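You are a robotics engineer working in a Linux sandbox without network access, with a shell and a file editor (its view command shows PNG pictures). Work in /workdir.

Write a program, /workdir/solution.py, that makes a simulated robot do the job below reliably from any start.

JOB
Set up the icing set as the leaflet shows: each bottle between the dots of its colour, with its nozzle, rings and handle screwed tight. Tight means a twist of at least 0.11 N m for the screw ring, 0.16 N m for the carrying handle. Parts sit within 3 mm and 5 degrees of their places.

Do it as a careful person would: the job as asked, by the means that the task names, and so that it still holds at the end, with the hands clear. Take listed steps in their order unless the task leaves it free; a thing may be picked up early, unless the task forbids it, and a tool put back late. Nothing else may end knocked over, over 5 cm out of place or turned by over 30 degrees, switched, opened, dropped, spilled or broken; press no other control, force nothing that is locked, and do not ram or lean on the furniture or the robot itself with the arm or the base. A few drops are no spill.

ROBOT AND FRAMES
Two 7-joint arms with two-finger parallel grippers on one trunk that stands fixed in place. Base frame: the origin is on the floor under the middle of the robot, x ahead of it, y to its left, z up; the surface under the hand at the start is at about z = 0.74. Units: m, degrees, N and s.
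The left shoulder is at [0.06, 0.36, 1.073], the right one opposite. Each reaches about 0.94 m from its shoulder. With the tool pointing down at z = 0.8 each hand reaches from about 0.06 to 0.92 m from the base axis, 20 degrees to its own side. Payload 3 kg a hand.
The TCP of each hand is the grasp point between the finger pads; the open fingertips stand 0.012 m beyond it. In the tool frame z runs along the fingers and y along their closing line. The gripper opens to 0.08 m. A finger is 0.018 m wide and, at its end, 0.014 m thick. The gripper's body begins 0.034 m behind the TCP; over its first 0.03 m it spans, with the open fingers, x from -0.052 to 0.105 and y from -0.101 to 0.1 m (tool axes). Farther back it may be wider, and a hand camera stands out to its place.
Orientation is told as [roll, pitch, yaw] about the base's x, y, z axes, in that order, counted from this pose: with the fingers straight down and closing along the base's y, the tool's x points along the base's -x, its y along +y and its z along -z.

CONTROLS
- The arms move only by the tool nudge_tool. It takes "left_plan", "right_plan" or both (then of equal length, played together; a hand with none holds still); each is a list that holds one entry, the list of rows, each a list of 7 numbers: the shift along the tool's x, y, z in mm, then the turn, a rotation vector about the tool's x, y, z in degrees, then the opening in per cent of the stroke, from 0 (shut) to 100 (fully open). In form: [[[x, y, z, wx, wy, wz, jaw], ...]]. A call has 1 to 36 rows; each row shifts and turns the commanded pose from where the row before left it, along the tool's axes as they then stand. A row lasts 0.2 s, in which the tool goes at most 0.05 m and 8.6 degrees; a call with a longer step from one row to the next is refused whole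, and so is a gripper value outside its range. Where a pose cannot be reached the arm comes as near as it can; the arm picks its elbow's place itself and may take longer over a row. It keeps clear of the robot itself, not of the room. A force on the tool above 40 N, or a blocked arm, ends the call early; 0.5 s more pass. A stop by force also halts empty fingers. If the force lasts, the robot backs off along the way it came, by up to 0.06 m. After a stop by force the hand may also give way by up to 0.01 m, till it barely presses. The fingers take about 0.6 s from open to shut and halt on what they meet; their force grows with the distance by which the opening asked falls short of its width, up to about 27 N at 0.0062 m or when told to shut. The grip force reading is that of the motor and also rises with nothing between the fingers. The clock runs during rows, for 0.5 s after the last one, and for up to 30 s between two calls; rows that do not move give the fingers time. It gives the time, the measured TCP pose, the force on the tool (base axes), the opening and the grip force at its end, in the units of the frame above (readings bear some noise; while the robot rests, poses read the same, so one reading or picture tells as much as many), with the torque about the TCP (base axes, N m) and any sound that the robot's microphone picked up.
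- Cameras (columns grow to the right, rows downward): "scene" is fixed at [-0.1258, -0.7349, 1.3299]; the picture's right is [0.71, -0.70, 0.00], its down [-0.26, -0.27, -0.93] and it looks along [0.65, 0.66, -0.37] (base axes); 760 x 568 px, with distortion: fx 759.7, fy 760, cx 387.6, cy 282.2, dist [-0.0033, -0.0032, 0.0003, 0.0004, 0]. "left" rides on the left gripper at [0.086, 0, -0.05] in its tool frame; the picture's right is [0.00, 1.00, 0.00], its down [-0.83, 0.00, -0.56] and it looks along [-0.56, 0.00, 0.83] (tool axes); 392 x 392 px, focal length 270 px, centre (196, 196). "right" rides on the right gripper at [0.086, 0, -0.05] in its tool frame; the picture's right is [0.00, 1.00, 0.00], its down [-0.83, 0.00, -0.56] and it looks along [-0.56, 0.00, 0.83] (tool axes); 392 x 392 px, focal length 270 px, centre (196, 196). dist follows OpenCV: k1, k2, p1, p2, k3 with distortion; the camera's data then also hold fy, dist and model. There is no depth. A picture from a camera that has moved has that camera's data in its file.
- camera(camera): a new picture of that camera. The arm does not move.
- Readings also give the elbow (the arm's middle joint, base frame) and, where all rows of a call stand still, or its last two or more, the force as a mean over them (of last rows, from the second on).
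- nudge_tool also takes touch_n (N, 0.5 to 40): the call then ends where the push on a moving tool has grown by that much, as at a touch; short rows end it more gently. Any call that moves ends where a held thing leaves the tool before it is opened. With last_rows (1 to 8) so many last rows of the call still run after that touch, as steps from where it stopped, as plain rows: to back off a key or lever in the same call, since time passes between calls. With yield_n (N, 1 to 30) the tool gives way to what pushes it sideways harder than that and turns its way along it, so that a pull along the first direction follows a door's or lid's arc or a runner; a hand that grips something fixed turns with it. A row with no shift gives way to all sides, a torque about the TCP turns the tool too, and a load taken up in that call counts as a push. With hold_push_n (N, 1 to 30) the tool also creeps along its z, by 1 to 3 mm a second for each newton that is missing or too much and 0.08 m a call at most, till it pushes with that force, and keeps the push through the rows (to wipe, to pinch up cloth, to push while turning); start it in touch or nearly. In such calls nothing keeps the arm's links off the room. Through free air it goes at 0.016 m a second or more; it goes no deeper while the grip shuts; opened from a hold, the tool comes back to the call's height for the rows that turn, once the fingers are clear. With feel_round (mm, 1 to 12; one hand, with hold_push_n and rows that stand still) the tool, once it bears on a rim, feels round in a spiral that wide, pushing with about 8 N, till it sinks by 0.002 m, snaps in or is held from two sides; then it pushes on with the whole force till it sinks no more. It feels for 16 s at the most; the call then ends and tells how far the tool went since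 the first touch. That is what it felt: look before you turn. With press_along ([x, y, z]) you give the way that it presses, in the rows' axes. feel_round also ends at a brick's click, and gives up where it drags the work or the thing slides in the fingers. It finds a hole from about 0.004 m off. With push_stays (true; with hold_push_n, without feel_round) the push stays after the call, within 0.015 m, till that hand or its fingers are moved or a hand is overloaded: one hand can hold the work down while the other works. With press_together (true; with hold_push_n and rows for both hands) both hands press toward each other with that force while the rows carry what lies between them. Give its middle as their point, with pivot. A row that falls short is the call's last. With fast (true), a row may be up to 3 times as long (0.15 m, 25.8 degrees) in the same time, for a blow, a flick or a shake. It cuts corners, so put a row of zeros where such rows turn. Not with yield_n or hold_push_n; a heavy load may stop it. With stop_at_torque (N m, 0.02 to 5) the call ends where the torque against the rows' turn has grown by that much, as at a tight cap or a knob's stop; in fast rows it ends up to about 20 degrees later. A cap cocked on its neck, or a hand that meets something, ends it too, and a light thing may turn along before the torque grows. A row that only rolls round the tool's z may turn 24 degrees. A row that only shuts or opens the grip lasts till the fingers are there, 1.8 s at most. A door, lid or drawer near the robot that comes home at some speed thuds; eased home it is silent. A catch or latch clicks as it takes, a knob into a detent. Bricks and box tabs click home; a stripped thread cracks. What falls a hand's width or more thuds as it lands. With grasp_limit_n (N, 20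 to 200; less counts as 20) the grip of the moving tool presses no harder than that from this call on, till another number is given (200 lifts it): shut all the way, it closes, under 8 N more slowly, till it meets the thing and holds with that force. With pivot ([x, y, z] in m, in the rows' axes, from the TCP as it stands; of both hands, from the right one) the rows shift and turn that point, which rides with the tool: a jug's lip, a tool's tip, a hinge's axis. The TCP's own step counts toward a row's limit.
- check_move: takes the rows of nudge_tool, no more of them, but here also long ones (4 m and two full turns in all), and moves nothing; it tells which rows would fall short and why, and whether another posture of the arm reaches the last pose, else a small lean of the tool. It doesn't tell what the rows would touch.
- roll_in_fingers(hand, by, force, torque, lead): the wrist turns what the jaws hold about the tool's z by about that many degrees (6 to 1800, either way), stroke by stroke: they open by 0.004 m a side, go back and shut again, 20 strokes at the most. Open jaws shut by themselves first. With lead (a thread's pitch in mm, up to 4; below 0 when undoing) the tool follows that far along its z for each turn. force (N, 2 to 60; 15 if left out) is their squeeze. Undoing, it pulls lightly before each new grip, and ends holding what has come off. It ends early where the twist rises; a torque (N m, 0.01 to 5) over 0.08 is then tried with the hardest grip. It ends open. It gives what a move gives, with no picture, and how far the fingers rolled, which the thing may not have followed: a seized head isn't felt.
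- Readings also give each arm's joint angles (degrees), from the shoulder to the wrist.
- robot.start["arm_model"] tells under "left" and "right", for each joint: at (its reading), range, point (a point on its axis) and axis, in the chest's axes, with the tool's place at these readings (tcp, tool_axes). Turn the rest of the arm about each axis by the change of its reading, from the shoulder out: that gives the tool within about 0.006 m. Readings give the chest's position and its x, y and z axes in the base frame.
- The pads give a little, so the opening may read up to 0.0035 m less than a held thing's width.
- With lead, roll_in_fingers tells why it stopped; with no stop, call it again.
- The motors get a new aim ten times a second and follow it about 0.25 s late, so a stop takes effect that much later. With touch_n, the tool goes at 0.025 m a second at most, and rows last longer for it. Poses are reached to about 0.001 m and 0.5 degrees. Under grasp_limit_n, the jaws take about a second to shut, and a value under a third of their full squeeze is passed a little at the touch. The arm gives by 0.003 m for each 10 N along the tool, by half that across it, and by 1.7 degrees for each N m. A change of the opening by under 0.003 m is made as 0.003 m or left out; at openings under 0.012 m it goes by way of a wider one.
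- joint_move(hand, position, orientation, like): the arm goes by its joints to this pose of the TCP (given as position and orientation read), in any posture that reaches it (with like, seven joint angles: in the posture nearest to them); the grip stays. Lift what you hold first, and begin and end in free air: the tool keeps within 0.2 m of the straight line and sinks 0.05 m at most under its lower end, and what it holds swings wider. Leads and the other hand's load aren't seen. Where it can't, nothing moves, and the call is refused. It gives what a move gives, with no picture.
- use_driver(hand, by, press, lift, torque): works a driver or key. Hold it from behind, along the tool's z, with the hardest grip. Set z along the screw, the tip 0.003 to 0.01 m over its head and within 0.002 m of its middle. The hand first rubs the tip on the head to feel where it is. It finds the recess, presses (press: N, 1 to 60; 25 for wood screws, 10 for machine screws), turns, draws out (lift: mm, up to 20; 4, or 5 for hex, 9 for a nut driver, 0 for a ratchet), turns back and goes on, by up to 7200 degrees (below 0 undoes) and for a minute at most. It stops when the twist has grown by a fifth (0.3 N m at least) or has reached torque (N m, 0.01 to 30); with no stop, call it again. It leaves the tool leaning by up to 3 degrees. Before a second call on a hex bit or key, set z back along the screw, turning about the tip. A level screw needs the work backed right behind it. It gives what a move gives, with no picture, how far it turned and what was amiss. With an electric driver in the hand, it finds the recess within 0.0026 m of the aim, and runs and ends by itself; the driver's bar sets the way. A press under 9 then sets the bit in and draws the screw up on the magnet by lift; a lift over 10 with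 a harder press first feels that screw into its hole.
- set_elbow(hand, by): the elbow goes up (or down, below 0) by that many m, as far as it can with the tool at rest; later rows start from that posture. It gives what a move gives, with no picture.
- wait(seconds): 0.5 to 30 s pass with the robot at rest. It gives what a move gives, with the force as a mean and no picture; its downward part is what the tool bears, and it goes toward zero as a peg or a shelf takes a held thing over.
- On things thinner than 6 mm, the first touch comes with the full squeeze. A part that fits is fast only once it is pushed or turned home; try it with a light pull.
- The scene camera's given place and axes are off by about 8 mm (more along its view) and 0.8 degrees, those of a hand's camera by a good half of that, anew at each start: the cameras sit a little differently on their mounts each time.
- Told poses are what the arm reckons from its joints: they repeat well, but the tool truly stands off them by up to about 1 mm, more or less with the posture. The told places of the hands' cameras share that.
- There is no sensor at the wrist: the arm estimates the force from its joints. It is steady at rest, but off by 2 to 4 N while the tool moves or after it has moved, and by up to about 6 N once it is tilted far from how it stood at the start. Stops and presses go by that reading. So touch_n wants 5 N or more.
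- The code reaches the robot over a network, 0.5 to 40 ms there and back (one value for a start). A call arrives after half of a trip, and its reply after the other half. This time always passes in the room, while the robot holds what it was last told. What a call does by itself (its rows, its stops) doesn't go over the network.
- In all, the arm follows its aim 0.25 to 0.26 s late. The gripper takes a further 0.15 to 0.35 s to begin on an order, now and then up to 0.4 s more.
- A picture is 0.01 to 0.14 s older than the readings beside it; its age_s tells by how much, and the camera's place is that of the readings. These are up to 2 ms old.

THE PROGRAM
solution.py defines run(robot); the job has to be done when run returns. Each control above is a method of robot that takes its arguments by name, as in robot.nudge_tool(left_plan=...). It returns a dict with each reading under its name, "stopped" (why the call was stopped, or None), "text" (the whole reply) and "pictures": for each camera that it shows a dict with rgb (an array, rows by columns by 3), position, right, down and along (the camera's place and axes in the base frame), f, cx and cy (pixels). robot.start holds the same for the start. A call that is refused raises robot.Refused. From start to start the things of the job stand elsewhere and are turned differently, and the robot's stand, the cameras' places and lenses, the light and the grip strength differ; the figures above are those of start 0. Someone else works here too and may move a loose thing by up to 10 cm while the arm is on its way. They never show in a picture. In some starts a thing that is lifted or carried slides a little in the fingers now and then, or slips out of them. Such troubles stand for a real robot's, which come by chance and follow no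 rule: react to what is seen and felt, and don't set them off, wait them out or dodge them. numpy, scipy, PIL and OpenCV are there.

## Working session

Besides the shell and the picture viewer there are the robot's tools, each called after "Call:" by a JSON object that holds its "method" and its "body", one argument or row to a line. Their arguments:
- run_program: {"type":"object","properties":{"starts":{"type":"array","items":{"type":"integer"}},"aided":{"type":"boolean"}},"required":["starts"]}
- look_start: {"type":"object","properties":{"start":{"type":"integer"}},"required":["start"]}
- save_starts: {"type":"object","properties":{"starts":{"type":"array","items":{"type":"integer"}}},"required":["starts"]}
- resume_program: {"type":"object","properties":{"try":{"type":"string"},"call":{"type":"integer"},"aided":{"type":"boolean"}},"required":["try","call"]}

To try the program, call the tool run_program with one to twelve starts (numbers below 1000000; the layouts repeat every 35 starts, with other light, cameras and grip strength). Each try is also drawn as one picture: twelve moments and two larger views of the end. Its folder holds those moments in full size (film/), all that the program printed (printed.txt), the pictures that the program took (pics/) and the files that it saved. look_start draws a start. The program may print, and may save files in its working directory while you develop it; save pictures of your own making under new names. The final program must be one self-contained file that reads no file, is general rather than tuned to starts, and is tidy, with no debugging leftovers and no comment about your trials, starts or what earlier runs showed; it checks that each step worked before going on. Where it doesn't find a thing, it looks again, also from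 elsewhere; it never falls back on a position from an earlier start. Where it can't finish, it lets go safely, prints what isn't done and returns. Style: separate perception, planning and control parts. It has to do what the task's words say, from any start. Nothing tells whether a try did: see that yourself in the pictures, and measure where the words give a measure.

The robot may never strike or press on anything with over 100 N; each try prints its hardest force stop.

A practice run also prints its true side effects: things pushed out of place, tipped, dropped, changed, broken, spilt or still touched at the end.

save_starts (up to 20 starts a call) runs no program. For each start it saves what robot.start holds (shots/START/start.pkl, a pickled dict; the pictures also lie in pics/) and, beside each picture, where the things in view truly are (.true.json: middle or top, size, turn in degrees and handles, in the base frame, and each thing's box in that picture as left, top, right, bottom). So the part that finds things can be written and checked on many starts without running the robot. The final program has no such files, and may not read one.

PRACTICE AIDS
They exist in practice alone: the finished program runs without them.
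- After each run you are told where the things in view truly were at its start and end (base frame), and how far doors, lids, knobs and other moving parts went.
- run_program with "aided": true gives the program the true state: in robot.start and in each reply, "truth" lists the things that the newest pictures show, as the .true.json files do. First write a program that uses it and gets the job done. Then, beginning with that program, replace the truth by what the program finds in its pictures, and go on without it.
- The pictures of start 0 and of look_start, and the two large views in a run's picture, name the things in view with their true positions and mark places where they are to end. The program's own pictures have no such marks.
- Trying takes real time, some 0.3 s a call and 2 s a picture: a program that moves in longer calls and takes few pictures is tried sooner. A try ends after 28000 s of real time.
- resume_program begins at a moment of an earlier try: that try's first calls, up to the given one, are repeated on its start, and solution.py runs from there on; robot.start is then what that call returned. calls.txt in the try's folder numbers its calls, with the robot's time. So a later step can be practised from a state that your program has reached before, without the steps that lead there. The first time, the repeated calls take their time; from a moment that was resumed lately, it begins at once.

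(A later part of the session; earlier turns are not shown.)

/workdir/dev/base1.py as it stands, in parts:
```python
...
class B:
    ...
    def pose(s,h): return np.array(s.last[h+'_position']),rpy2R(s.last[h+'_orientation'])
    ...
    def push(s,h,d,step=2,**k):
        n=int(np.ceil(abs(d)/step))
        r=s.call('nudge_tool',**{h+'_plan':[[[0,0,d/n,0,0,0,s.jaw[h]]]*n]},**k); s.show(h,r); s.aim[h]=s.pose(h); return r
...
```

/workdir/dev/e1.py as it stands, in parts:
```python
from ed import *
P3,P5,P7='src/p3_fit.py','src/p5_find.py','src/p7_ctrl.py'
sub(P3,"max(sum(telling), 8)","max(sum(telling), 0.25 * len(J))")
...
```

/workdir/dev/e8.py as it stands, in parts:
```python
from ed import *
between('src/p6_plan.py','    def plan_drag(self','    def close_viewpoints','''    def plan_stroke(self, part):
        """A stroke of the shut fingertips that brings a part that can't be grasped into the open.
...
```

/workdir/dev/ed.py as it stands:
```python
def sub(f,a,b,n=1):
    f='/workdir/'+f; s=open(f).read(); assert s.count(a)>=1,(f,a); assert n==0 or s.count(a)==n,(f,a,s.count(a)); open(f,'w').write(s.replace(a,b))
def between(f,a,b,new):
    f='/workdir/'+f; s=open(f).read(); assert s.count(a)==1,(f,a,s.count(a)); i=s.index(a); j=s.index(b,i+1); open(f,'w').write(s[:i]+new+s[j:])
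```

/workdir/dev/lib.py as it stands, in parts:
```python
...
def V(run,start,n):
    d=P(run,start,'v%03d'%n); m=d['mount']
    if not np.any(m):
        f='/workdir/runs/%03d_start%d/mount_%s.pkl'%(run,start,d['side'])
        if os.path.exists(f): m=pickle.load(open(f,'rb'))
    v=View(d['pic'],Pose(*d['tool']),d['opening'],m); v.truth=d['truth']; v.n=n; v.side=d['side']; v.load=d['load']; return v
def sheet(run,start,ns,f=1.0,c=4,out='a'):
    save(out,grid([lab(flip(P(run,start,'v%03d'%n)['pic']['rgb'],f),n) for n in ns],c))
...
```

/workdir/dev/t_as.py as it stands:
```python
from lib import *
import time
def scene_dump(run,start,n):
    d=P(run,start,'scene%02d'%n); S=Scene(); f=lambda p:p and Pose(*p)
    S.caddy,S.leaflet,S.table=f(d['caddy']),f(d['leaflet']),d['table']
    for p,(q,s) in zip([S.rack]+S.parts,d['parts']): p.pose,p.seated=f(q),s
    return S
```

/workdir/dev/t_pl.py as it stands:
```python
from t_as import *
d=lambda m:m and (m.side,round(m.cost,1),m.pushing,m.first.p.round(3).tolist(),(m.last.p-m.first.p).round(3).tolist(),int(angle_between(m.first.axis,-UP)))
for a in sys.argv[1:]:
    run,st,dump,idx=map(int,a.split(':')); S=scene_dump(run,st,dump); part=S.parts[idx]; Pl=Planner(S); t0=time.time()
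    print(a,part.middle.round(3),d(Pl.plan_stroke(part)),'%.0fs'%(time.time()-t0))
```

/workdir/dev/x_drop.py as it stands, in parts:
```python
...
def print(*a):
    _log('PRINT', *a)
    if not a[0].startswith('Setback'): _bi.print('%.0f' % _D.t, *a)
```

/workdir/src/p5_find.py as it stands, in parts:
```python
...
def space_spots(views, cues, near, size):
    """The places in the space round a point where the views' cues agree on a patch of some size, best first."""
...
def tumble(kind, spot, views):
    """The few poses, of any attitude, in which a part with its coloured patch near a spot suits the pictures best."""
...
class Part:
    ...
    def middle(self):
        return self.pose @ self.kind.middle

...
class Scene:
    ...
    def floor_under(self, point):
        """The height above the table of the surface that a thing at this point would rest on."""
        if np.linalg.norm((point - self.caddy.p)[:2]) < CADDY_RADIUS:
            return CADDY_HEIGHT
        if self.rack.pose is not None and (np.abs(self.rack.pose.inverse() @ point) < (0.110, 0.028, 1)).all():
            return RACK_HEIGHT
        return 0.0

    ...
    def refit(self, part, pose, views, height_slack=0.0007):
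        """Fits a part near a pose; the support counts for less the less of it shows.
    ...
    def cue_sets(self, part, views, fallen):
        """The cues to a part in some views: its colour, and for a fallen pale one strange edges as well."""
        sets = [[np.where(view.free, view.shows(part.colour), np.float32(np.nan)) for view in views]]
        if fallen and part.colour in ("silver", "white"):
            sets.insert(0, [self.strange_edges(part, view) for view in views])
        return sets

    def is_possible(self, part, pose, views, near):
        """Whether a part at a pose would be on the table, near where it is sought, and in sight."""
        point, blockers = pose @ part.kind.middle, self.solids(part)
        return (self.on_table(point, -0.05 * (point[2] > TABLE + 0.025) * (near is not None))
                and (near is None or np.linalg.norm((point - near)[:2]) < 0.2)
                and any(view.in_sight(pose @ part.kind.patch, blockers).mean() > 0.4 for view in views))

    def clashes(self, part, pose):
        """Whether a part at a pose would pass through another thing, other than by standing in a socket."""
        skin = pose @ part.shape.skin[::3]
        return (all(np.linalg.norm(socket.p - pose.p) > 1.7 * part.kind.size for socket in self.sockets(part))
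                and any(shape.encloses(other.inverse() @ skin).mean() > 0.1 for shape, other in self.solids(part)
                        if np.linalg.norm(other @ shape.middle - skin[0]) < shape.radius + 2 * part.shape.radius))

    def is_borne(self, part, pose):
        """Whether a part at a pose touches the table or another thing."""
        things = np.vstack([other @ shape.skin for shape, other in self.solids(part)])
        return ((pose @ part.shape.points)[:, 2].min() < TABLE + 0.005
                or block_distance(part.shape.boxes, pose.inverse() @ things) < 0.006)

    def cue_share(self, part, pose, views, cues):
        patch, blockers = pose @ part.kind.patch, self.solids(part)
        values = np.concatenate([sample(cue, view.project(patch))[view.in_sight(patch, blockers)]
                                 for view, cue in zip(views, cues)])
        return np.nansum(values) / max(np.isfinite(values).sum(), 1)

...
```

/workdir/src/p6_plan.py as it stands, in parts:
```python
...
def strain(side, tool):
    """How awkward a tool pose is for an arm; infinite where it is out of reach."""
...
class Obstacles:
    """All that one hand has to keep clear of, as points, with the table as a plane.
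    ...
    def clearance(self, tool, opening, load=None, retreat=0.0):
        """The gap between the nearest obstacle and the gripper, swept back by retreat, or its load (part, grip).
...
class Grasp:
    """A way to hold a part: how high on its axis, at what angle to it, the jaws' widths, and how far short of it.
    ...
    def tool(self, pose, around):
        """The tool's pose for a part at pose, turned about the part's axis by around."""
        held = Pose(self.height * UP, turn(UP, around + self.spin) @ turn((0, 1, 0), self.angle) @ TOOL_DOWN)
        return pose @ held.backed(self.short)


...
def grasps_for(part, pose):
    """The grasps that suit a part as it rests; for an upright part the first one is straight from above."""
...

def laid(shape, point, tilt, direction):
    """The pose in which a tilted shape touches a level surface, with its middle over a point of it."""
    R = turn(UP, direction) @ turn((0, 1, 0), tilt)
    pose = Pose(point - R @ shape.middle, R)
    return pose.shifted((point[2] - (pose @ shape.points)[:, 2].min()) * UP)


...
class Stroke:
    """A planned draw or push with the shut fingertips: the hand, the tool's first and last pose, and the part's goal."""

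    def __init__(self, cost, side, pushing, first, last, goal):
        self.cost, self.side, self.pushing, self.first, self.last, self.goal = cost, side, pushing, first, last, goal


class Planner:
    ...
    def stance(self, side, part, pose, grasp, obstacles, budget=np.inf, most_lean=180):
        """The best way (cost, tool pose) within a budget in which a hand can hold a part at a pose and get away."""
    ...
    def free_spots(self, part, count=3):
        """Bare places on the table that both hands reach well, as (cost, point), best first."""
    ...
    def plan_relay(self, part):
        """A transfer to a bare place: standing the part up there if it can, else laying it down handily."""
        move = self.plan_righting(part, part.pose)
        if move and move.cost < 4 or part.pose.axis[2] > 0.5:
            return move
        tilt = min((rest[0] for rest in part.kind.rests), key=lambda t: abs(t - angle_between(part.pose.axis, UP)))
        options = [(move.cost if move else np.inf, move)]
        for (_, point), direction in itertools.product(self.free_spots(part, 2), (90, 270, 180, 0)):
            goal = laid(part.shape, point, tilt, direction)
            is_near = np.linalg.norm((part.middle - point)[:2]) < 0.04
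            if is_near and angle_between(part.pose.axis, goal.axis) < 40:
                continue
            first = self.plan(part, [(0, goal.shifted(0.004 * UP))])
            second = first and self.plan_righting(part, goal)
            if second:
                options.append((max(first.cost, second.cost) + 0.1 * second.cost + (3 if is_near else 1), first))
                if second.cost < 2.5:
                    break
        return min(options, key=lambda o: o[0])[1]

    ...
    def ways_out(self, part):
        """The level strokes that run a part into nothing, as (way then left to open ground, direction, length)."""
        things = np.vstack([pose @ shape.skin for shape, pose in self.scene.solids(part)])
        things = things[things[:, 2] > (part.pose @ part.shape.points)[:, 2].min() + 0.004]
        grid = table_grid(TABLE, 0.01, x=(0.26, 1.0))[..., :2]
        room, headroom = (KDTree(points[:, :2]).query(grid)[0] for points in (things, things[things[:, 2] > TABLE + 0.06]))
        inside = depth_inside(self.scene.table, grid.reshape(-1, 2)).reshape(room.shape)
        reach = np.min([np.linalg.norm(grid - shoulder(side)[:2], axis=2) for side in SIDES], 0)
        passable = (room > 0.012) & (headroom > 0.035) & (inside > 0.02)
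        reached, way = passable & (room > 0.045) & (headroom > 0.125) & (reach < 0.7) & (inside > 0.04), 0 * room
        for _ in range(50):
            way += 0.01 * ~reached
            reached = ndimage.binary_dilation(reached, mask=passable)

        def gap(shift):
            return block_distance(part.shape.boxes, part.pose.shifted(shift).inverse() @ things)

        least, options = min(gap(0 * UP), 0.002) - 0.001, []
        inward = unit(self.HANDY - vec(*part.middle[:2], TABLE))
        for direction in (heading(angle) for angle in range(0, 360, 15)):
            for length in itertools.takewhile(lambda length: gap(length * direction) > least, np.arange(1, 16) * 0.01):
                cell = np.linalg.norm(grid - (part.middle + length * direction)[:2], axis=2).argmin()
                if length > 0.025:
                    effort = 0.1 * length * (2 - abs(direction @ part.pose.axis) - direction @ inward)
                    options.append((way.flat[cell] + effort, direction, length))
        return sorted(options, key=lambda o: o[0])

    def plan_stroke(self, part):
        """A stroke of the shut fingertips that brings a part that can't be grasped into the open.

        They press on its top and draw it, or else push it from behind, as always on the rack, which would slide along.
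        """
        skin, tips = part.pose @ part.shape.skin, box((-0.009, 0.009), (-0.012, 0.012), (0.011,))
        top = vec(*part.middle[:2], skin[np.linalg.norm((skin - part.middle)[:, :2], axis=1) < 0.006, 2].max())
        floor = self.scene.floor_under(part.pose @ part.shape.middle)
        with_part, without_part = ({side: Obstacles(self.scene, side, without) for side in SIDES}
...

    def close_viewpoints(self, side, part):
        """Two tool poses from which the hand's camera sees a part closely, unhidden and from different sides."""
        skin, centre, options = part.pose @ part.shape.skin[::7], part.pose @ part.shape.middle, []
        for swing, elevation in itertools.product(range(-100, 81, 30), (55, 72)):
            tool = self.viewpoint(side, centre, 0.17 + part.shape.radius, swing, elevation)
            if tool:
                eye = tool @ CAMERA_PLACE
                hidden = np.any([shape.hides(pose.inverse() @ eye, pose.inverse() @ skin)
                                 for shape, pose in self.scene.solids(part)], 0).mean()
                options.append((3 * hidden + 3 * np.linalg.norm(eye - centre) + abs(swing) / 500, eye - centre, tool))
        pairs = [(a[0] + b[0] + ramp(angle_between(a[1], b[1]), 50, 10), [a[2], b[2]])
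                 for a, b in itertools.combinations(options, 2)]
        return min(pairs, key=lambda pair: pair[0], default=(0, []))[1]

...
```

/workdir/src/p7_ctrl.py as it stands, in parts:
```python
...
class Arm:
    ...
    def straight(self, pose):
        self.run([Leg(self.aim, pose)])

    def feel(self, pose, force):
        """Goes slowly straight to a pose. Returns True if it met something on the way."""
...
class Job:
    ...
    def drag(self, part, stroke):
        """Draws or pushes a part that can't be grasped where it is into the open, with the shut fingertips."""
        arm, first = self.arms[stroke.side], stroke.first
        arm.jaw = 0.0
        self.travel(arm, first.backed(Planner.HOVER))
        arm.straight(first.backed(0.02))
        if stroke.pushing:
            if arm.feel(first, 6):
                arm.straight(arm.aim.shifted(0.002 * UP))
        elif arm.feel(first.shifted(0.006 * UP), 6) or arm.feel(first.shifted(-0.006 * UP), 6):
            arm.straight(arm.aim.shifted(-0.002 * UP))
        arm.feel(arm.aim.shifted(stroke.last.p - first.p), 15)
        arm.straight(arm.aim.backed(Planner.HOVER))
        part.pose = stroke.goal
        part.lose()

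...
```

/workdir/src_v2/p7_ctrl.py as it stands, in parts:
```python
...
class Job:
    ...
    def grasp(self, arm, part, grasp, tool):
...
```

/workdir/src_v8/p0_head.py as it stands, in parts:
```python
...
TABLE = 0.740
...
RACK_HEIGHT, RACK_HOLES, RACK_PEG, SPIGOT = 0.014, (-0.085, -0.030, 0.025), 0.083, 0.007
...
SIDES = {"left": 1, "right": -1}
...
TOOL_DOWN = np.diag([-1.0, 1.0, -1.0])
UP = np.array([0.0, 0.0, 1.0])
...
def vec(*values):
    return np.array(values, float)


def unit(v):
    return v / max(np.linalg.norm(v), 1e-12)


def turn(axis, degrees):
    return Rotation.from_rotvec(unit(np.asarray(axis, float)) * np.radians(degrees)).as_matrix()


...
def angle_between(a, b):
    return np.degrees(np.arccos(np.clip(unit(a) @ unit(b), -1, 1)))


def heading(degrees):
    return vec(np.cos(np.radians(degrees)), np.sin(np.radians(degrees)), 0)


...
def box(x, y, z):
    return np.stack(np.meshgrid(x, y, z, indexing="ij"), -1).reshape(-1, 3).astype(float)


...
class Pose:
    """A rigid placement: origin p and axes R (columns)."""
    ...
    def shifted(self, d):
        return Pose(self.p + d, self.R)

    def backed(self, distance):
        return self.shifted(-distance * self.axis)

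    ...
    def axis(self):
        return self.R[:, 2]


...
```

View /workdir/view/a.png

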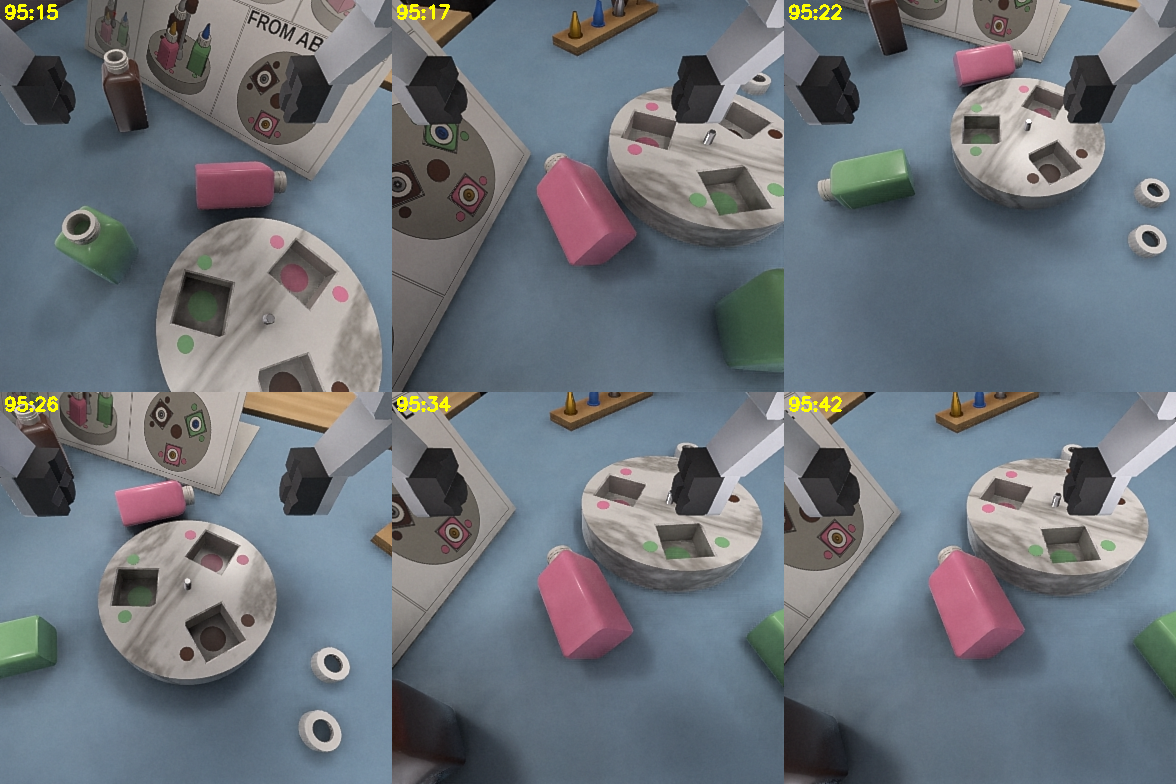

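```bash
cd /workdir/dev && export OMP_NUM_THREADS=1 OPENBLAS_NUM_THREADS=1 && cat > t_x.py <<'E'
from t_as import *
for dump in (6,12,18):
    S=scene_dump(24,95,dump); part=S.parts[0]; Pl=Planner(S)
    print(part.pose.R.round(2).tolist(), part.middle.round(3))
    ob=Obstacles(S,'left',part)
    for g in grasps_for(part,part.pose):
        c,t=Pl.stance('left',part,part.pose,g,ob,12,45)
        if t: print(g.key,g.spin,round(c,2),end='; ')
    print()
    g=Grasp(0.045,90,0.056,0.067,0,45)
    for ar in range(0,360,90):
        t=g.tool(part.pose,ar); print(ar,round(angle_between(t.axis,-UP)),strain('left',t),ob.clearance(t,g.opening,retreat=.1))
E
python t_x.py
```

```text
[[0.54, 0.54, 0.65], [0.46, 0.45, -0.76], [-0.7, 0.71, -0.0]] [0.738 0.289 0.769]
(0.022, -68, 0.067, 0.012) 45 3.08; (0.022, -80, 0.067, 0.012) 45 2.6; (0.022, -90, 0.067, 0.012) 45 2.29; (0.022, -105, 0.067, 0.012) 45 3.57; (0.022, -125, 0.067, 0.012) 45 4.97; (0.022, 125, 0.067, 0.012) 45 4.49; 
0 90 inf -0.075358031696526
90 0 inf -0.0010419181727332801
180 90 1.0229305002281792 -0.07609506754042972
270 180 inf -0.3447029844355095
[[0.54, 0.54, 0.64], [0.45, 0.45, -0.77], [-0.71, 0.71, 0.0]] [0.69  0.336 0.769]
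(0.045, -68, 0.067, 0) 45 3.55; (0.045, -80, 0.067, 0) 45 3.18; (0.045, -90, 0.067, 0) 45 2.92; (0.045, 105, 0.067, 0) 45 4.3; (0.045, -105, 0.067, 0) 45 3.38; (0.045, 125, 0.067, 0) 45 2.65; (0.022, -68, 0.067, 0) 45 2.07; (0.022, -80, 0.067, 0) 45 0.36; (0.022, -90, 0.067, 0) 45 0.11; (0.022, 105, 0.067, 0) 45 2.39; (0.022, -105, 0.067, 0) 45 1.56; (0.022, 125, 0.067, 0) 45 2.02; (0.066, -68, 0.067, 0.012) 45 2.67; (0.066, -80, 0.067, 0.012) 45 2.3; (0.066, -90, 0.067, 0.012) 45 2.02; (0.066, 105, 0.067, 0.012) 45 4.25; (0.066, -105, 0.067, 0.012) 45 3.22; (0.066, 125, 0.067, 0.012) 45 3.66; (0.045, -68, 0.067, 0.012) 45 1.71; (0.045, -80, 0.067, 0.012) 45 0.53; (0.045, -90, 0.067, 0.012) 45 0.1; (0.045, 105, 0.067, 0.012) 45 2.4; (0.045, -105, 0.067, 0.012) 45 1.46; (0.045, 125, 0.067, 0.012) 45 2.02; (0.022, -68, 0.067, 0.012) 45 0.68; (0.022, -80, 0.067, 0.012) 45 0.31; (0.022, -90, 0.067, 0.012) 45 0.09; (0.022, 105, 0.067, 0.012) 45 2.36; (0.022, -105, 0.067, 0.012) 45 1.51; (0.022, 125, 0.067, 0.012) 45 1.98; 
0 90 inf -0.07543156898704662
90 0 inf 0.0023227945060727987
180 90 1.0775382778068876 -0.07613570711518214
270 180 inf -0.34471737758362386
[[0.54, 0.55, 0.64], [0.45, 0.45, -0.77], [-0.71, 0.71, -0.0]] [0.686 0.329 0.769]
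(0.045, 105, 0.067, 0) 45 5.28; (0.045, -105, 0.067, 0) 45 4.33; (0.045, 125, 0.067, 0) 45 4.18; (0.022, -68, 0.067, 0) 45 1.93; (0.022, -80, 0.067, 0) 45 0.53; (0.022, -90, 0.067, 0) 45 0.2; (0.022, 105, 0.067, 0) 45 2.4; (0.022, -105, 0.067, 0) 45 1.55; (0.022, 125, 0.067, 0) 45 2.03; (0.045, -55, 0.067, 0.012) 45 3.78; (0.045, -68, 0.067, 0.012) 45 2.0; (0.045, -80, 0.067, 0.012) 45 1.24; (0.045, -90, 0.067, 0.012) 45 0.74; (0.045, 105, 0.067, 0.012) 45 2.9; (0.045, -105, 0.067, 0.012) 45 1.94; (0.045, -125, 0.067, 0.012) 45 4.82; (0.045, 125, 0.067, 0.012) 45 2.34; (0.022, -55, 0.067, 0.012) 45 3.56; (0.022, -68, 0.067, 0.012) 45 0.88; (0.022, -80, 0.067, 0.012) 45 0.31; (0.022, -90, 0.067, 0.012) 45 0.09; (0.022, 105, 0.067, 0.012) 45 2.37; (0.022, -105, 0.067, 0.012) 45 1.5; (0.022, -125, 0.067, 0.012) 45 4.75; (0.022, 125, 0.067, 0.012) 45 1.99; 
0 90 inf -0.07563232390873686
90 0 inf 0.001274418466406386
180 90 1.063373898855497 -0.07499057294107991
270 180 inf -0.34428740647961736
```

```bash
cd /workdir/dev && export OMP_NUM_THREADS=1 OPENBLAS_NUM_THREADS=1 && python - <<'E'
from ed import *
f='src/p6_plan.py'
sub(f,'''def laid(shape, point, tilt, direction):''','''def laid(shape, point, tilt, direction, spin=0):''')
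sub(f,'''    R = turn(UP, direction) @ turn((0, 1, 0), tilt)
    pose = Pose(point - R @ shape.middle, R)''','''    R = turn(UP, direction) @ turn((0, 1, 0), tilt) @ turn(UP, spin)
    pose = Pose(point - R @ shape.middle, R)''')
sub(f,'''        for (_, point), direction in itertools.product(self.free_spots(part, 2), (90, 270, 180, 0)):
            goal = laid(part.shape, point, tilt, direction)
''','''        spins = {grasp.spin for grasp in grasps_for(part, part.pose)}
        for (_, point), direction, spin in itertools.product(self.free_spots(part, 2), (90, 270, 180, 0), spins):
            goal = laid(part.shape, point, tilt, direction, spin)
''')
sub(f,'''        inward = unit(self.HANDY - vec(*part.middle[:2], TABLE))
''','')
sub(f,'''                cell = np.linalg.norm(grid - (part.middle + length * direction)[:2], axis=2).argmin()
                if length > 0.025:
                    effort = 0.1 * length * (2 - abs(direction @ part.pose.axis) - direction @ inward)
                    options.append((way.flat[cell] + effort, direction, length))
''','''                end = (part.middle + length * direction)[:2]
                gain = np.linalg.norm(part.middle[:2] - self.HANDY[:2]) - np.linalg.norm(end - self.HANDY[:2])
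                effort = 0.1 * (0.04 * (1 - abs(direction @ part.pose.axis)) + 0.4 * length - gain)
                if length > 0.025:
                    options.append((way.flat[np.linalg.norm(grid - end, axis=2).argmin()] + effort, direction, length))
''')
between(f,'    def plan_stroke(self, part):','    def close_viewpoints','''    def contacts(self, part, direction):
        """Where the fingertips may come down to move a part in a direction, as (cost, manner, point).

        They push from behind; they hook a round part by its far shoulder, as it would roll out from under a press;
        or they press on its top and draw it. On the rack, which would slide along, they only push.
        """
        skin = part.pose @ part.shape.skin
        floor = self.scene.floor_under(part.pose @ part.shape.middle)
        sideways = np.cross(UP, direction)
        behind, aside = (part.middle - skin) @ direction, (part.middle - skin) @ sideways
        top = vec(*part.middle[:2], skin[np.hypot(behind, aside) < 0.012, 2].max())
        start = vec(*top[:2], TABLE + floor + 0.003) - (behind.max() + 0.008 + 0.006 * (floor == RACK_HEIGHT)) * direction
        options = [(0.01 + abs(shift), "push", start + shift * sideways) for shift in (0, 0.006, -0.006)]
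        if floor != RACK_HEIGHT:
            rolls = part.kind.name != "bottle" and abs(part.pose.axis[2]) < 0.5
            options.append((0.08 * rolls * abs(sideways @ part.pose.axis), "draw", top))
            shoulder_point = top - 0.85 * behind[abs(aside) < 0.012].max() * direction - 0.012 * UP
            options += [(0.015, "hook", shoulder_point)] * int(rolls)
        return [(cost + 0.015 * part.misses[manner], manner, point) for cost, manner, point in options]

    def plan_stroke(self, part):
        """A stroke of the shut fingertips that brings a part that can't be grasped into the open."""
        tips = box((-0.009, 0.009), (-0.012, 0.012), (0.011,))
        with_part, without_part = ({side: Obstacles(self.scene, side, without) for side in SIDES}
                                   for without in (None, part))
        attitudes = [(lean, side, turn(heading(toward), lean) @ turn(UP, yaw) @ TOOL_DOWN) for lean, side, toward, yaw
                     in itertools.product(range(0, 49, 12), SIDES, *[range(0, 360, 30)] * 2) if lean or not toward]

        def clear(side, tool, obstacles):
            return strain(side, tool) < np.inf and obstacles[side].clearance(tool, 0, retreat=self.HOVER) > 0.003

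        @cache
        def stances(manner, *place):
            point, direction, options = vec(*place[:3]), vec(*place[3:]), []
            for lean, side, R in attitudes:
                corners = tips @ R.T
                edge = np.average(corners, 0, np.exp(corners @ (direction / 0.004 - UP / 0.002)))
                tool = Pose(point - vec(*edge[:2], corners[:, 2].min()), R)
                if len(options) < 40 and clear(side, tool, with_part if manner == "push" else without_part):
                    options.append((0.03 * lean + strain(side, tool), side, tool))
            return sorted(options, key=lambda o: o[0])

        strokes = [(way + cost, manner, point, direction, length) for way, direction, length in self.ways_out(part)
                   for cost, manner, point in self.contacts(part, direction)]
        for cost, manner, point, direction, length in sorted(strokes, key=lambda s: s[0]):
            travel = (length + 0.008 * (manner == "push")) * direction
            for _, side, tool in stances(manner, *point, *(direction * (manner != "draw"))):
                above = tool.shifted(0.02 * UP)
                path = [tool.shifted(share * travel) for share in (1, 0.8, 0.6, 0.4, 0.2)] + [above]
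                if strain(side, above.backed(self.HOVER)) < 4 and all(clear(side, pose, without_part) for pose in path):
                    return Stroke(self.STROKE_COST + 30 * max(cost, 0), side, manner, tool, path[0],
                                  part.pose.shifted(length * direction))
        return None

''')
sub(f,'''    """A planned draw or push with the shut fingertips: the hand, the tool's first and last pose, and the part's goal."""

    def __init__(self, cost, side, pushing, first, last, goal):
        self.cost, self.side, self.pushing, self.first, self.last, self.goal = cost, side, pushing, first, last, goal
''','''    """A planned stroke of the shut fingertips: hand, manner, the tool's first and last pose, and the part's goal."""

    def __init__(self, cost, side, manner, first, last, goal):
        self.cost, self.side, self.manner, self.first, self.last, self.goal = cost, side, manner, first, last, goal
''')
between('src/p7_ctrl.py','''        arm, first = self.arms[stroke.side], stroke.first''','''        arm.feel(arm.aim.shifted(stroke.last.p''','''        arm, first, pushing = self.arms[stroke.side], stroke.first, stroke.manner == "push"
        arm.jaw = 0.0
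        part.misses[stroke.manner] += 1
        self.travel(arm, first.shifted(0.02 * UP).backed(Planner.HOVER))
        arm.straight(first.shifted(0.02 * UP))
        if arm.feel(first if pushing else first.shifted(-0.005 * UP), 6):
            arm.straight(arm.aim.shifted((0.002 if pushing else -0.002) * UP))
''')
sub('dev/t_pl.py','m.pushing','m.manner')
E
python t_pl.py 24:101:18:8 24:101:21:8 24:101:24:8 24:102:15:8 24:102:18:8 24:90:5:7 24:90:8:7 24:96:3:7 24:96:6:7 24:96:9:7 24:95:6:0 24:95:12:0
cat > t_x.py <<'E'
from t_as import *
for dump in (6,12,18):
    S=scene_dump(24,95,dump); part=S.parts[0]; Pl=Planner(S); t0=time.time(); m=Pl.plan_relay(part)
    print(m and (m.cost,m.side,m.grasp.key,m.grasp.spin,m.goal.p.round(3),m.goal.axis.round(2)),time.time()-t0)
E
python t_x.py; grep -n "drag" ../runs/0[12]*/log.txt | grep DUMP | grep -v "^../runs/024" | sed 's/..runs.//; s/.log.txt:[0-9]*: */ /' | awk '{printf "%s:%s ",$1,$4}'
```

```text
24:101:18:8 [ 0.655 -0.012  0.749] ('right', np.float64(12.8), 'push', [0.694, -0.027, 0.757], [-0.153, 0.041, 0.0], 11) 6s
24:101:21:8 [ 0.644 -0.005  0.748] ('right', np.float64(12.4), 'draw', [0.64, 0.002, 0.779], [-0.145, 0.039, 0.0], 24) 3s
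24:101:24:8 [0.626 0.005 0.75 ] ('right', 12.0, 'draw', [0.634, 0.004, 0.779], [-0.135, 0.036, 0.0], 24) 2s
24:102:15:8 [0.636 0.01  0.75 ] ('right', np.float64(12.5), 'hook', [0.65, 0.027, 0.765], [-0.078, -0.078, 0.0], 11) 5s
24:102:18:8 [ 0.624 -0.007  0.75 ] ('right', np.float64(12.4), 'push', [0.648, 0.014, 0.757], [-0.069, -0.069, 0.0], 11) 2s
24:90:5:7 [ 0.795 -0.018  0.749] ('right', np.float64(13.1), 'draw', [0.799, -0.012, 0.78], [-0.13, -0.075, 0.0], 24) 6s
24:90:8:7 [ 0.786 -0.035  0.749] ('right', np.float64(12.4), 'hook', [0.806, -0.023, 0.765], [-0.13, -0.075, 0.0], 11) 2s
24:96:3:7 [0.811 0.078 0.751] ('right', np.float64(16.9), 'draw', [0.81, 0.076, 0.779], [-0.106, -0.028, 0.0], 48) 6s
24:96:6:7 [0.8   0.078 0.751] ('left', np.float64(16.5), 'draw', [0.804, 0.084, 0.781], [-0.097, -0.026, 0.0], 24) 9s
24:96:9:7 [0.79  0.073 0.751] ('left', np.float64(15.4), 'draw', [0.79, 0.074, 0.779], [-0.15, 0.0, 0.0], 36) 8s
24:95:6:0 [0.738 0.289 0.769] ('left', np.float64(12.1), 'draw', [0.738, 0.289, 0.807], [-0.028, 0.028, 0.0], 0) 0s
24:95:12:0 [0.69  0.336 0.769] ('left', np.float64(12.0), 'draw', [0.69, 0.336, 0.807], [0.021, -0.021, 0.0], 0) 0s
(np.float64(4.0807433107891296), 'left', (0.022, -90, 0.067, 0.012), 45, array([0.4  , 0.069, 0.772]), array([-0., -1.,  0.])) 6.675182580947876
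(np.float64(0.5828482724499578), 'left', (0.022, -90, 0.067, 0), 45, array([0.351, 0.02 , 0.772]), array([1., 0., 0.])) 7.637514591217041
(np.float64(0.6698950301965976), 'left', (0.022, -90, 0.067, 0), 45, array([0.351, 0.02 , 0.772]), array([1., 0., 0.])) 7.4343461990356445
.017_start14:3 .017_start14:6 .017_start14:9 .017_start14:12 .017_start14:15 .017_start14:18 .017_start14:21 .017_start14:24 .017_start14:27 .017_start14:30 .017_start14:33 .017_start14:36 .017_start14:39 .017_start14:42 .017_start14:45 .017_start14:48 .017_start14:51 .017_start14:54 .017_start14:58 .017_start14:61 .017_start14:64 .017_start14:67 .017_start14:70 .017_start14:73 .017_start15:3 .017_start15:6 .017_start15:9 .017_start15:12 .017_start15:15 .017_start15:18 .017_start15:21 .017_start15:24 .017_start15:27 .017_start15:39 .017_start15:42 .017_start15:45 .017_start15:48 .017_start15:51 .017_start15:54 .017_start15:57 .017_start15:60 .017_start15:63 .017_start16:9 .017_start16:12 .018_start21:3 .018_start21:26 .018_start21:31 .018_start21:34 .018_start24:3 .018_start24:14 .019_start28:20 .019_start28:23 .019_start28:26 .019_start29:13 .019_start31:5 .019_start31:23 .019_start34:15 .022_start78:3 .022_start78:6 .022_start78:9 .022_start78:12 .022_start78:15 .022_start78:18 .022_start78:21 .022_start78:24 .022_start78:27 .022_start78:30 .022_start78:33 .022_start78:38 .022_start78:43 .022_start78:49 
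```

```bash
cd /workdir/dev && export OMP_NUM_THREADS=1 OPENBLAS_NUM_THREADS=1 && python - <<'E'
from ed import *
f='src/p6_plan.py'
sub(f,'def contacts(self, part, direction):','def contacts(self, part, direction, length):')
sub(f,'self.contacts(part, direction)]','self.contacts(part, direction, length)]')
sub(f,'(0.08 * rolls * abs(sideways @ part.pose.axis), "draw", top)','(rolls * (0.05 + length) * abs(sideways @ part.pose.axis), "draw", top)')
E
python t_pl.py 24:101:18:8 24:101:21:8 24:101:24:8 24:102:15:8 24:102:18:8 24:90:5:7 24:90:8:7 24:96:3:7 24:96:6:7 24:96:9:7; python t_v.py 24 96:20 96:21 96:22 90:26 90:27 90:28; ../L 24 96 250 480 150 | grep "view\|TRUE\|touch_n\|find"; ../L 24 90 300 520 150 | grep "TRUE\|touch_n\|find"
```

```text
24:101:18:8 [ 0.655 -0.012  0.749] ('right', np.float64(12.8), 'push', [0.694, -0.027, 0.757], [-0.153, 0.041, 0.0], 11) 5s
24:101:21:8 [ 0.644 -0.005  0.748] ('right', np.float64(12.8), 'hook', [0.667, -0.01, 0.767], [-0.135, 0.036, 0.0], 24) 8s
24:101:24:8 [0.626 0.005 0.75 ] ('right', 12.0, 'draw', [0.634, 0.004, 0.779], [-0.135, 0.036, 0.0], 24) 2s
24:102:15:8 [0.636 0.01  0.75 ] ('right', np.float64(12.5), 'hook', [0.65, 0.027, 0.765], [-0.078, -0.078, 0.0], 11) 6s
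24:102:18:8 [ 0.624 -0.007  0.75 ] ('right', np.float64(12.4), 'push', [0.648, 0.014, 0.757], [-0.069, -0.069, 0.0], 11) 2s
24:90:5:7 [ 0.795 -0.018  0.749] ('right', np.float64(14.0), 'draw', [0.799, -0.012, 0.78], [-0.13, -0.075, 0.0], 24) 10s
24:90:8:7 [ 0.786 -0.035  0.749] ('right', np.float64(12.4), 'hook', [0.806, -0.023, 0.765], [-0.13, -0.075, 0.0], 11) 2s
24:96:3:7 [0.811 0.078 0.751] ('right', np.float64(18.5), 'draw', [0.81, 0.076, 0.779], [0.015, -0.026, 0.0], 48) 28s
24:96:6:7 [0.8   0.078 0.751] ('left', np.float64(17.3), 'hook', [0.815, 0.079, 0.768], [-0.039, -0.01, 0.0], 24) 15s
24:96:9:7 [0.79  0.073 0.751] ('left', np.float64(17.5), 'draw', [0.795, 0.076, 0.78], [-0.015, -0.026, 0.0], 24) 26s
 289.6 #107 nudge r 6 {touch_n: 6} [0.8103,0.0754,0.7852] [0.0,48.0,-120.0] F [-1.4,-2.3,-0.5] op 0.0 
 291.5 #108 nudge r 5 {touch_n: 6} [0.8114,0.0749,0.7762] [0.0,48.0,-120.0] F [0.0,-1.1,3.7] op 0.0 
 299.3 #109 nudge r 34 {touch_n: 15} [0.7139,0.0504,0.7712] [0.0,48.0,-120.0] F [-1.6,-0.2,-0.4] op 0.0 
 311.0 TRUE gold round nozzle [0.799,0.079,0.748] yaw -6.0 tilt 104 was [0.81,0.079,0.749]
 316.6 find gold nozzle [30,31] 23.4s | 0.72 at [0.8007,0.08,0.7484] tilt 106.5 err [1.7,1.0,0.4] tilt 104 | 0.68 at [0.8003,0.0797,0.7491] tilt 108.0
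 362.1 find gold nozzle [32,33] 36.8s | 0.74 at [0.7999,0.0801,0.7502] tilt 106.3 err [0.9,1.1,2.2] tilt 104 | 0.74 at [0.7999,0.0801,0.7501] tilt 106
 410.1 #131 nudge l 5 {touch_n: 6} [0.804,0.0833,0.7855] [-21.0,-12.0,122.0] F [2.1,-1.1,0.3] op 0.0 
 412.2 #132 nudge l 5 {touch_n: 6} [0.8051,0.0835,0.7771] [-21.0,-12.0,122.0] F [1.2,0.1,1.7] op 0.0 STOP stopped in row 5 (left hand): TOUCH 
 420.8 #134 nudge l 34 {touch_n: 15} [0.7086,0.0575,0.7728] [-21.0,-12.0,122.0] F [2.0,1.2,1.3] op 0.0 
 434.5 TRUE gold round nozzle [0.79,0.075,0.748] yaw 11.0 tilt 104 was [0.799,0.079,0.748]
 439.9 find gold nozzle [34,35] 31.3s | 0.74 at [0.7907,0.075,0.7495] tilt 105.4 err [0.7,-0.0,1.5] tilt 104 | 0.68 at [0.7905,0.0754,0.7499] tilt 98.
 355.5 #141 nudge r 5 {touch_n: 6} [0.7993,-0.0113,0.7854] [-21.0,-12.0,122.0] F [-0.2,-0.3,0.9] op 0.0 
 357.3 #142 nudge r 5 {touch_n: 6} [0.7998,-0.0116,0.7747] [-21.0,-12.0,122.0] F [-0.7,-1.1,3.7] op 0.0 
 365.5 #143 nudge r 36 {touch_n: 15} [0.7214,-0.0868,0.7743] [-21.0,-12.0,122.0] F [1.2,0.1,-0.5] op 0.0 
 369.2 #144 nudge r 11 {touch_n: 15} [0.6979,-0.1098,0.7746] [-21.0,-12.0,122.0] F [1.4,2.3,1.3] op 0.0 
 376.9 TRUE gold round nozzle [0.788,-0.035,0.749] yaw -113.0 tilt 105 was [0.797,-0.018,0.749]
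 381.8 find gold nozzle [37,38] 34.2s | 0.73 at [0.7885,-0.0349,0.7489] tilt 107.5 err [0.5,0.1,-0.1] tilt 105 | 0.71 at [0.7885,-0.0349,0.7489] tilt 
 420.5 find gold nozzle [39,40] 1.1s | 0.79 at [0.788,-0.0349,0.7486] tilt 105.7 err [-0.0,0.1,-0.4] tilt 105 | 0.79 at [0.788,-0.0348,0.7485] tilt 10
 462.0 #161 nudge r 5 {touch_n: 6} [0.7934,-0.0329,0.7819] [-10.0,6.0,119.0] F [0.4,-0.1,1.8] op 0.0 
 464.1 #162 nudge r 5 {touch_n: 6} [0.7937,-0.0328,0.7742] [-10.0,6.0,119.0] F [0.4,1.2,0.7] op 0.0 STOP stopped in row 5 (right hand): TOUCH 
 473.0 #164 nudge r 36 {touch_n: 15} [0.7014,-0.0857,0.7703] [-10.0,6.0,119.0] F [0.8,-0.2,0.1] op 0.0 
 476.6 #165 nudge r 14 {touch_n: 15} [0.6654,-0.105,0.7704] [-10.0,6.0,119.0] F [2.0,1.1,-0.7] op 0.0 
 487.2 TRUE gold round nozzle [0.758,-0.069,0.749] yaw 27.0 tilt 105 was [0.788,-0.035,0.749]
 492.6 find gold nozzle [41,42] 40.8s | 0.74 at [0.7592,-0.0695,0.7489] tilt 109.0 err [1.2,-0.5,-0.1] tilt 105 | 0.71 at [0.7592,-0.0694,0.7489] tilt
```

View /workdir/view/a.png

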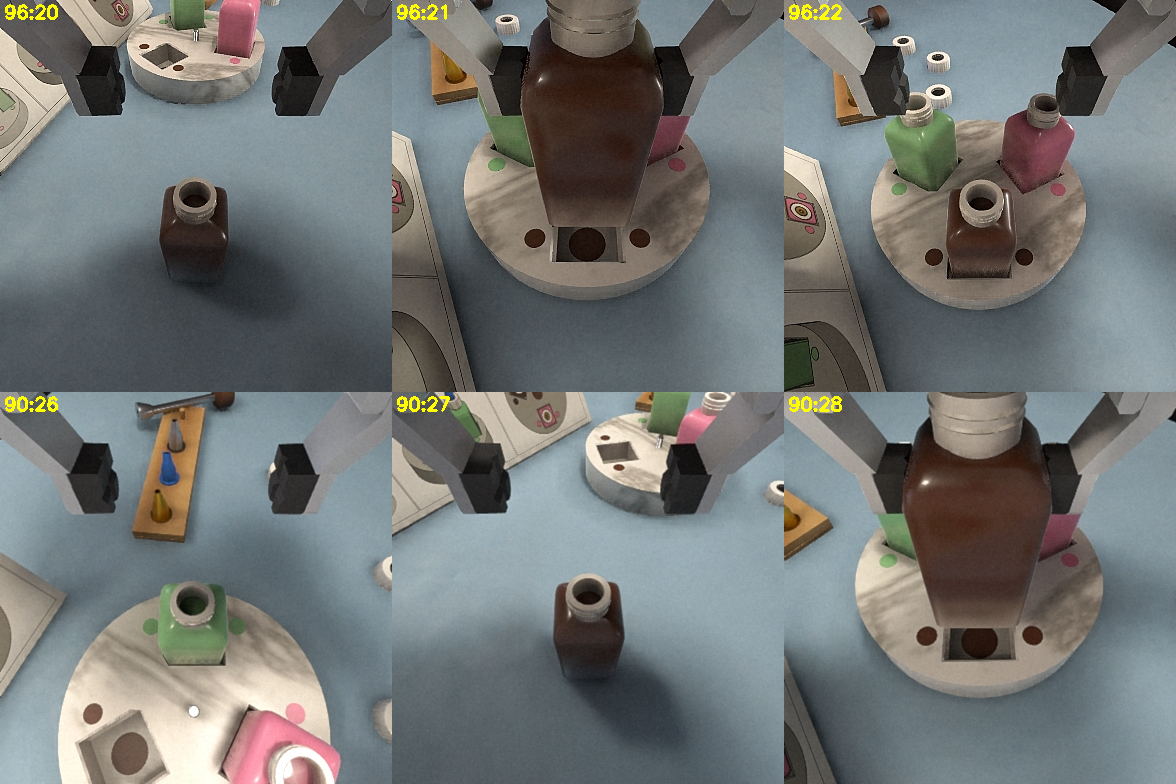

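```bash
cd /workdir/dev && export OMP_NUM_THREADS=1 OPENBLAS_NUM_THREADS=1 && python - <<'E'
from ed import *
f='src/p6_plan.py'
sub(f,'(rolls * (0.05 + length) * abs(sideways @ part.pose.axis), "draw", top)','(rolls * (0.05 + length), "draw", top)')
E
../L 24 102 1548 1700 200 | grep "find\|DUMP\|TRUE" | head -20; python - <<'E'
from lib import *
import re
L=[l for l in open('/workdir/runs/024_start102/log.txt') if ' view ' in l and 1548<float(l[:6])<1700]
ns=[int(l.split()[3]) for l in L]; print(ns)
sheet(24,102,ns[:6],1,3)
print([t for t in V(24,102,ns[0]).truth if 'screw' in t['name'] or 'blue' in t['name']])
E
```

```text
1554.3 DUMP 37 search
1567.9 find ring [123,124] 11.4s | 0.37 at [0.4826,0.1176,0.788] tilt 92.0 err [-40.4,31.6,-85.0] tilt 51 | 0.34 at [0.4614,0.1345,0.7565] tilt 89.1 err [-61.6,48.5,-116.5] tilt 51
1589.8 find ring [123,124,125,126] 13.7s | 0.39 at [0.5513,0.1054,0.7922] tilt 89.6 err [28.3,19.4,-80.8] tilt 51 | 0.35 at [0.4827,0.1179,0.7873] tilt 91.7 err [-40.3,31.9,-85.7] tilt 51
1625.3 find ring [127,128,129,130,131] 4.3s | 0.42 at [0.5647,0.0533,0.7906] tilt 94.1 err [41.7,-32.7,-82.4] tilt 51 | 0.41 at [0.6157,0.0966,0.8516] tilt 0.0 err [48.7,-81.4,-0.4] tilt 0
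1648.1 find ring [132,133,134,135,136] 3.2s | 0.48 at [0.6182,0.0925,0.845] tilt 0.0 err [95.2,6.5,-28.0] tilt 51 | 0.43 at [0.5248,0.0886,0.8516] tilt 0.0 err [1.8,2.6,-21.4] tilt 51
1648.1 DUMP 38 inspect
1668.1 find ring [137,138] 9.3s | 0.51 at [0.7329,-0.0447,0.7702] tilt 90.4 err [233.9,61.3,23.2] tilt 0 | 0.43 at [0.4653,0.0318,0.7563] tilt 84.7 err [-57.7,-54.2,-116.7] tilt 51
1687.5 find ring [139,140] 7.6s | 0.32 at [0.6862,-0.0847,0.7624] tilt 83.6 err [187.2,21.3,15.4] tilt 0 | 0.29 at [0.6911,-0.0903,0.7617] tilt 96.4 err [192.1,15.7,14.7] tilt 0
1687.5 DUMP 39 inspect
[123, 124, 125, 126, 127, 128, 129, 130, 131, 132, 133, 134, 135, 136, 137, 138, 139, 140]
[{'name': 'blue leaf nozzle', 'centre': [0.524, 0.092, 0.861], 'size': [0.024, 0.024, 0.041], 'yaw': -20.0, 'tilt': 0, 'foot_top_z': [0.841, 0.882]}, {'name': 'screw ring', 'centre': [0.567, 0.178, 0.852], 'size': [0.034, 0.032, 0.014], 'yaw': -116.0, 'tilt': 0, 'foot_top_z': [0.845, 0.859]}, {'name': 'screw ring', 'centre': [0.499, -0.106, 0.747], 'size': [0.034, 0.032, 0.014], 'yaw': -105.0, 'tilt': 0, 'foot_top_z': [0.74, 0.754]}, {'name': 'screw ring', 'centre': [0.523, 0.086, 0.873], 'size': [0.034, 0.032, 0.014], 'yaw': -7.0, 'tilt': 51, 'foot_top_z': [0.855, 0.891]}]
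```

View /workdir/view/a.png

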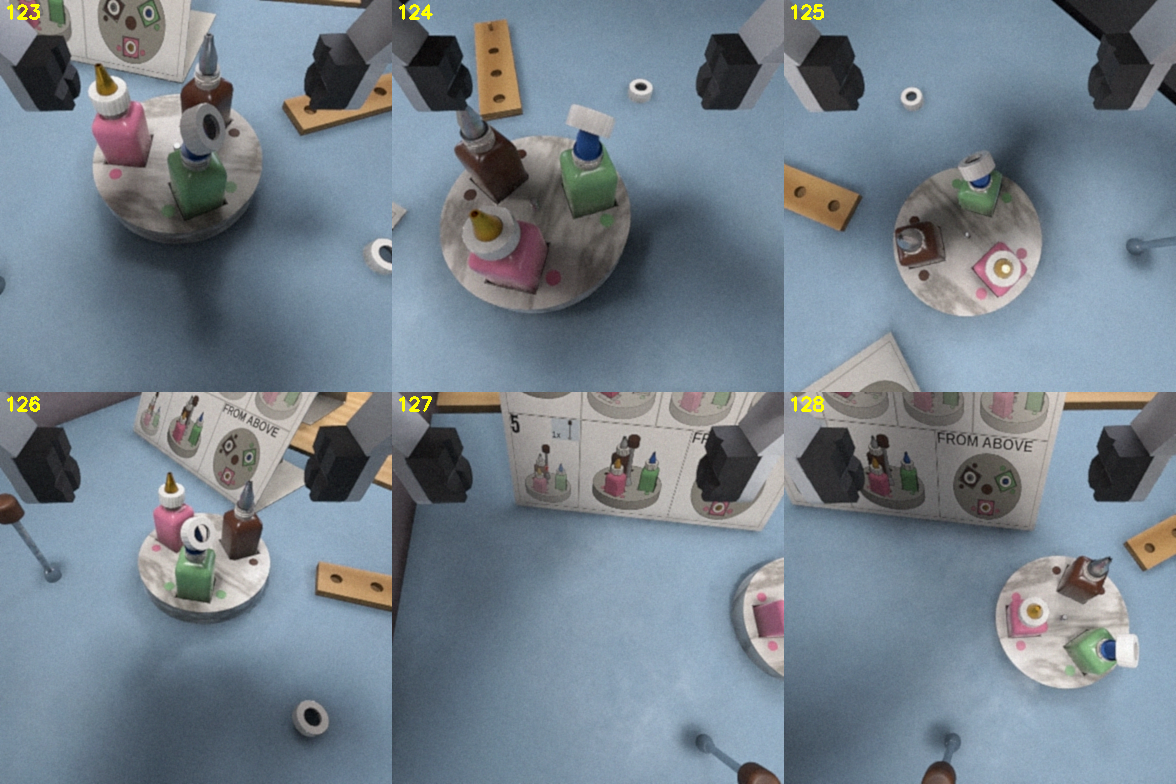

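```bash
cd /workdir/dev && export OMP_NUM_THREADS=1 OPENBLAS_NUM_THREADS=1 && cat > t_x.py <<'E'
from t_as import *
S=scene_dump(24,102,37); part=[r for r in S.rings if r.pose is None][0]
for ns in ((123,124),(123,124,125,126)):
    views=[V(24,102,n) for n in ns]; near=vec(0.523,0.086,0.873)
    cs=S.cue_sets(part,views,True)
    for c in cs: print('spots',space_spots(views,c,near,part.kind.size)[:4].round(3).tolist())
    tip=S.nozzles['green'].pose@vec(0,0,0.032)
    t0=time.time(); P_=tumble(part.kind,tip,views[:3])
    for p in P_:
        f=S.refit(part,p,views); print(round(f.support,2),(f.pose@part.kind.middle).round(3),round(angle_between(f.pose.axis,UP)),[round(S.cue_share(part,f.pose,views,c),2) for c in cs],S.clashes(part,f.pose),S.is_borne(part,f.pose),S.is_possible(part,f.pose,views,near))
    print(time.time()-t0)
E
python t_x.py
```

```text
spots [[0.675000011920929, -0.009999999776482582, 0.7519999742507935], [0.4909999966621399, 0.15399999916553497, 0.7559999823570251], [0.4830000102519989, 0.0820000022649765, 0.7519999742507935], [0.45100000500679016, 0.12999999523162842, 0.7519999742507935]]
spots [[0.5950000286102295, 0.04600000008940697, 0.7559999823570251], [0.6470000147819519, 0.16599999368190765, 0.7559999823570251], [0.531000018119812, 0.05000000074505806, 0.8360000252723694], [0.5590000152587891, 0.10599999874830246, 0.8399999737739563]]
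0.75 [0.523 0.086 0.874] 52 [np.float64(0.31), np.float64(0.83)] False True True
0.74 [0.523 0.086 0.874] 52 [np.float64(0.31), np.float64(0.82)] False True True
0.75 [0.523 0.086 0.874] 52 [np.float64(0.31), np.float64(0.83)] False True True
0.74 [0.523 0.086 0.874] 52 [np.float64(0.31), np.float64(0.84)] False True True
1.457061529159546
spots [[0.5669999718666077, 0.07800000160932541, 0.7599999904632568], [0.5109999775886536, 0.05000000074505806, 0.7559999823570251], [0.6790000200271606, -0.09799999743700027, 0.7559999823570251], [0.6510000228881836, -0.041999999433755875, 0.7559999823570251]]
spots [[0.703000009059906, 0.26600000262260437, 0.800000011920929], [0.6430000066757202, 0.16599999368190765, 0.7559999823570251], [0.6790000200271606, 0.16599999368190765, 0.9120000004768372], [0.5950000286102295, 0.04600000008940697, 0.7639999985694885]]
0.75 [0.522 0.086 0.874] 52 [np.float64(0.62), np.float64(0.9)] False True True
0.75 [0.522 0.086 0.874] 52 [np.float64(0.6), np.float64(0.9)] False True True
0.75 [0.522 0.086 0.874] 52 [np.float64(0.6), np.float64(0.9)] False True True
0.75 [0.523 0.086 0.874] 53 [np.float64(0.61), np.float64(0.91)] False True True
3.4395179748535156
```

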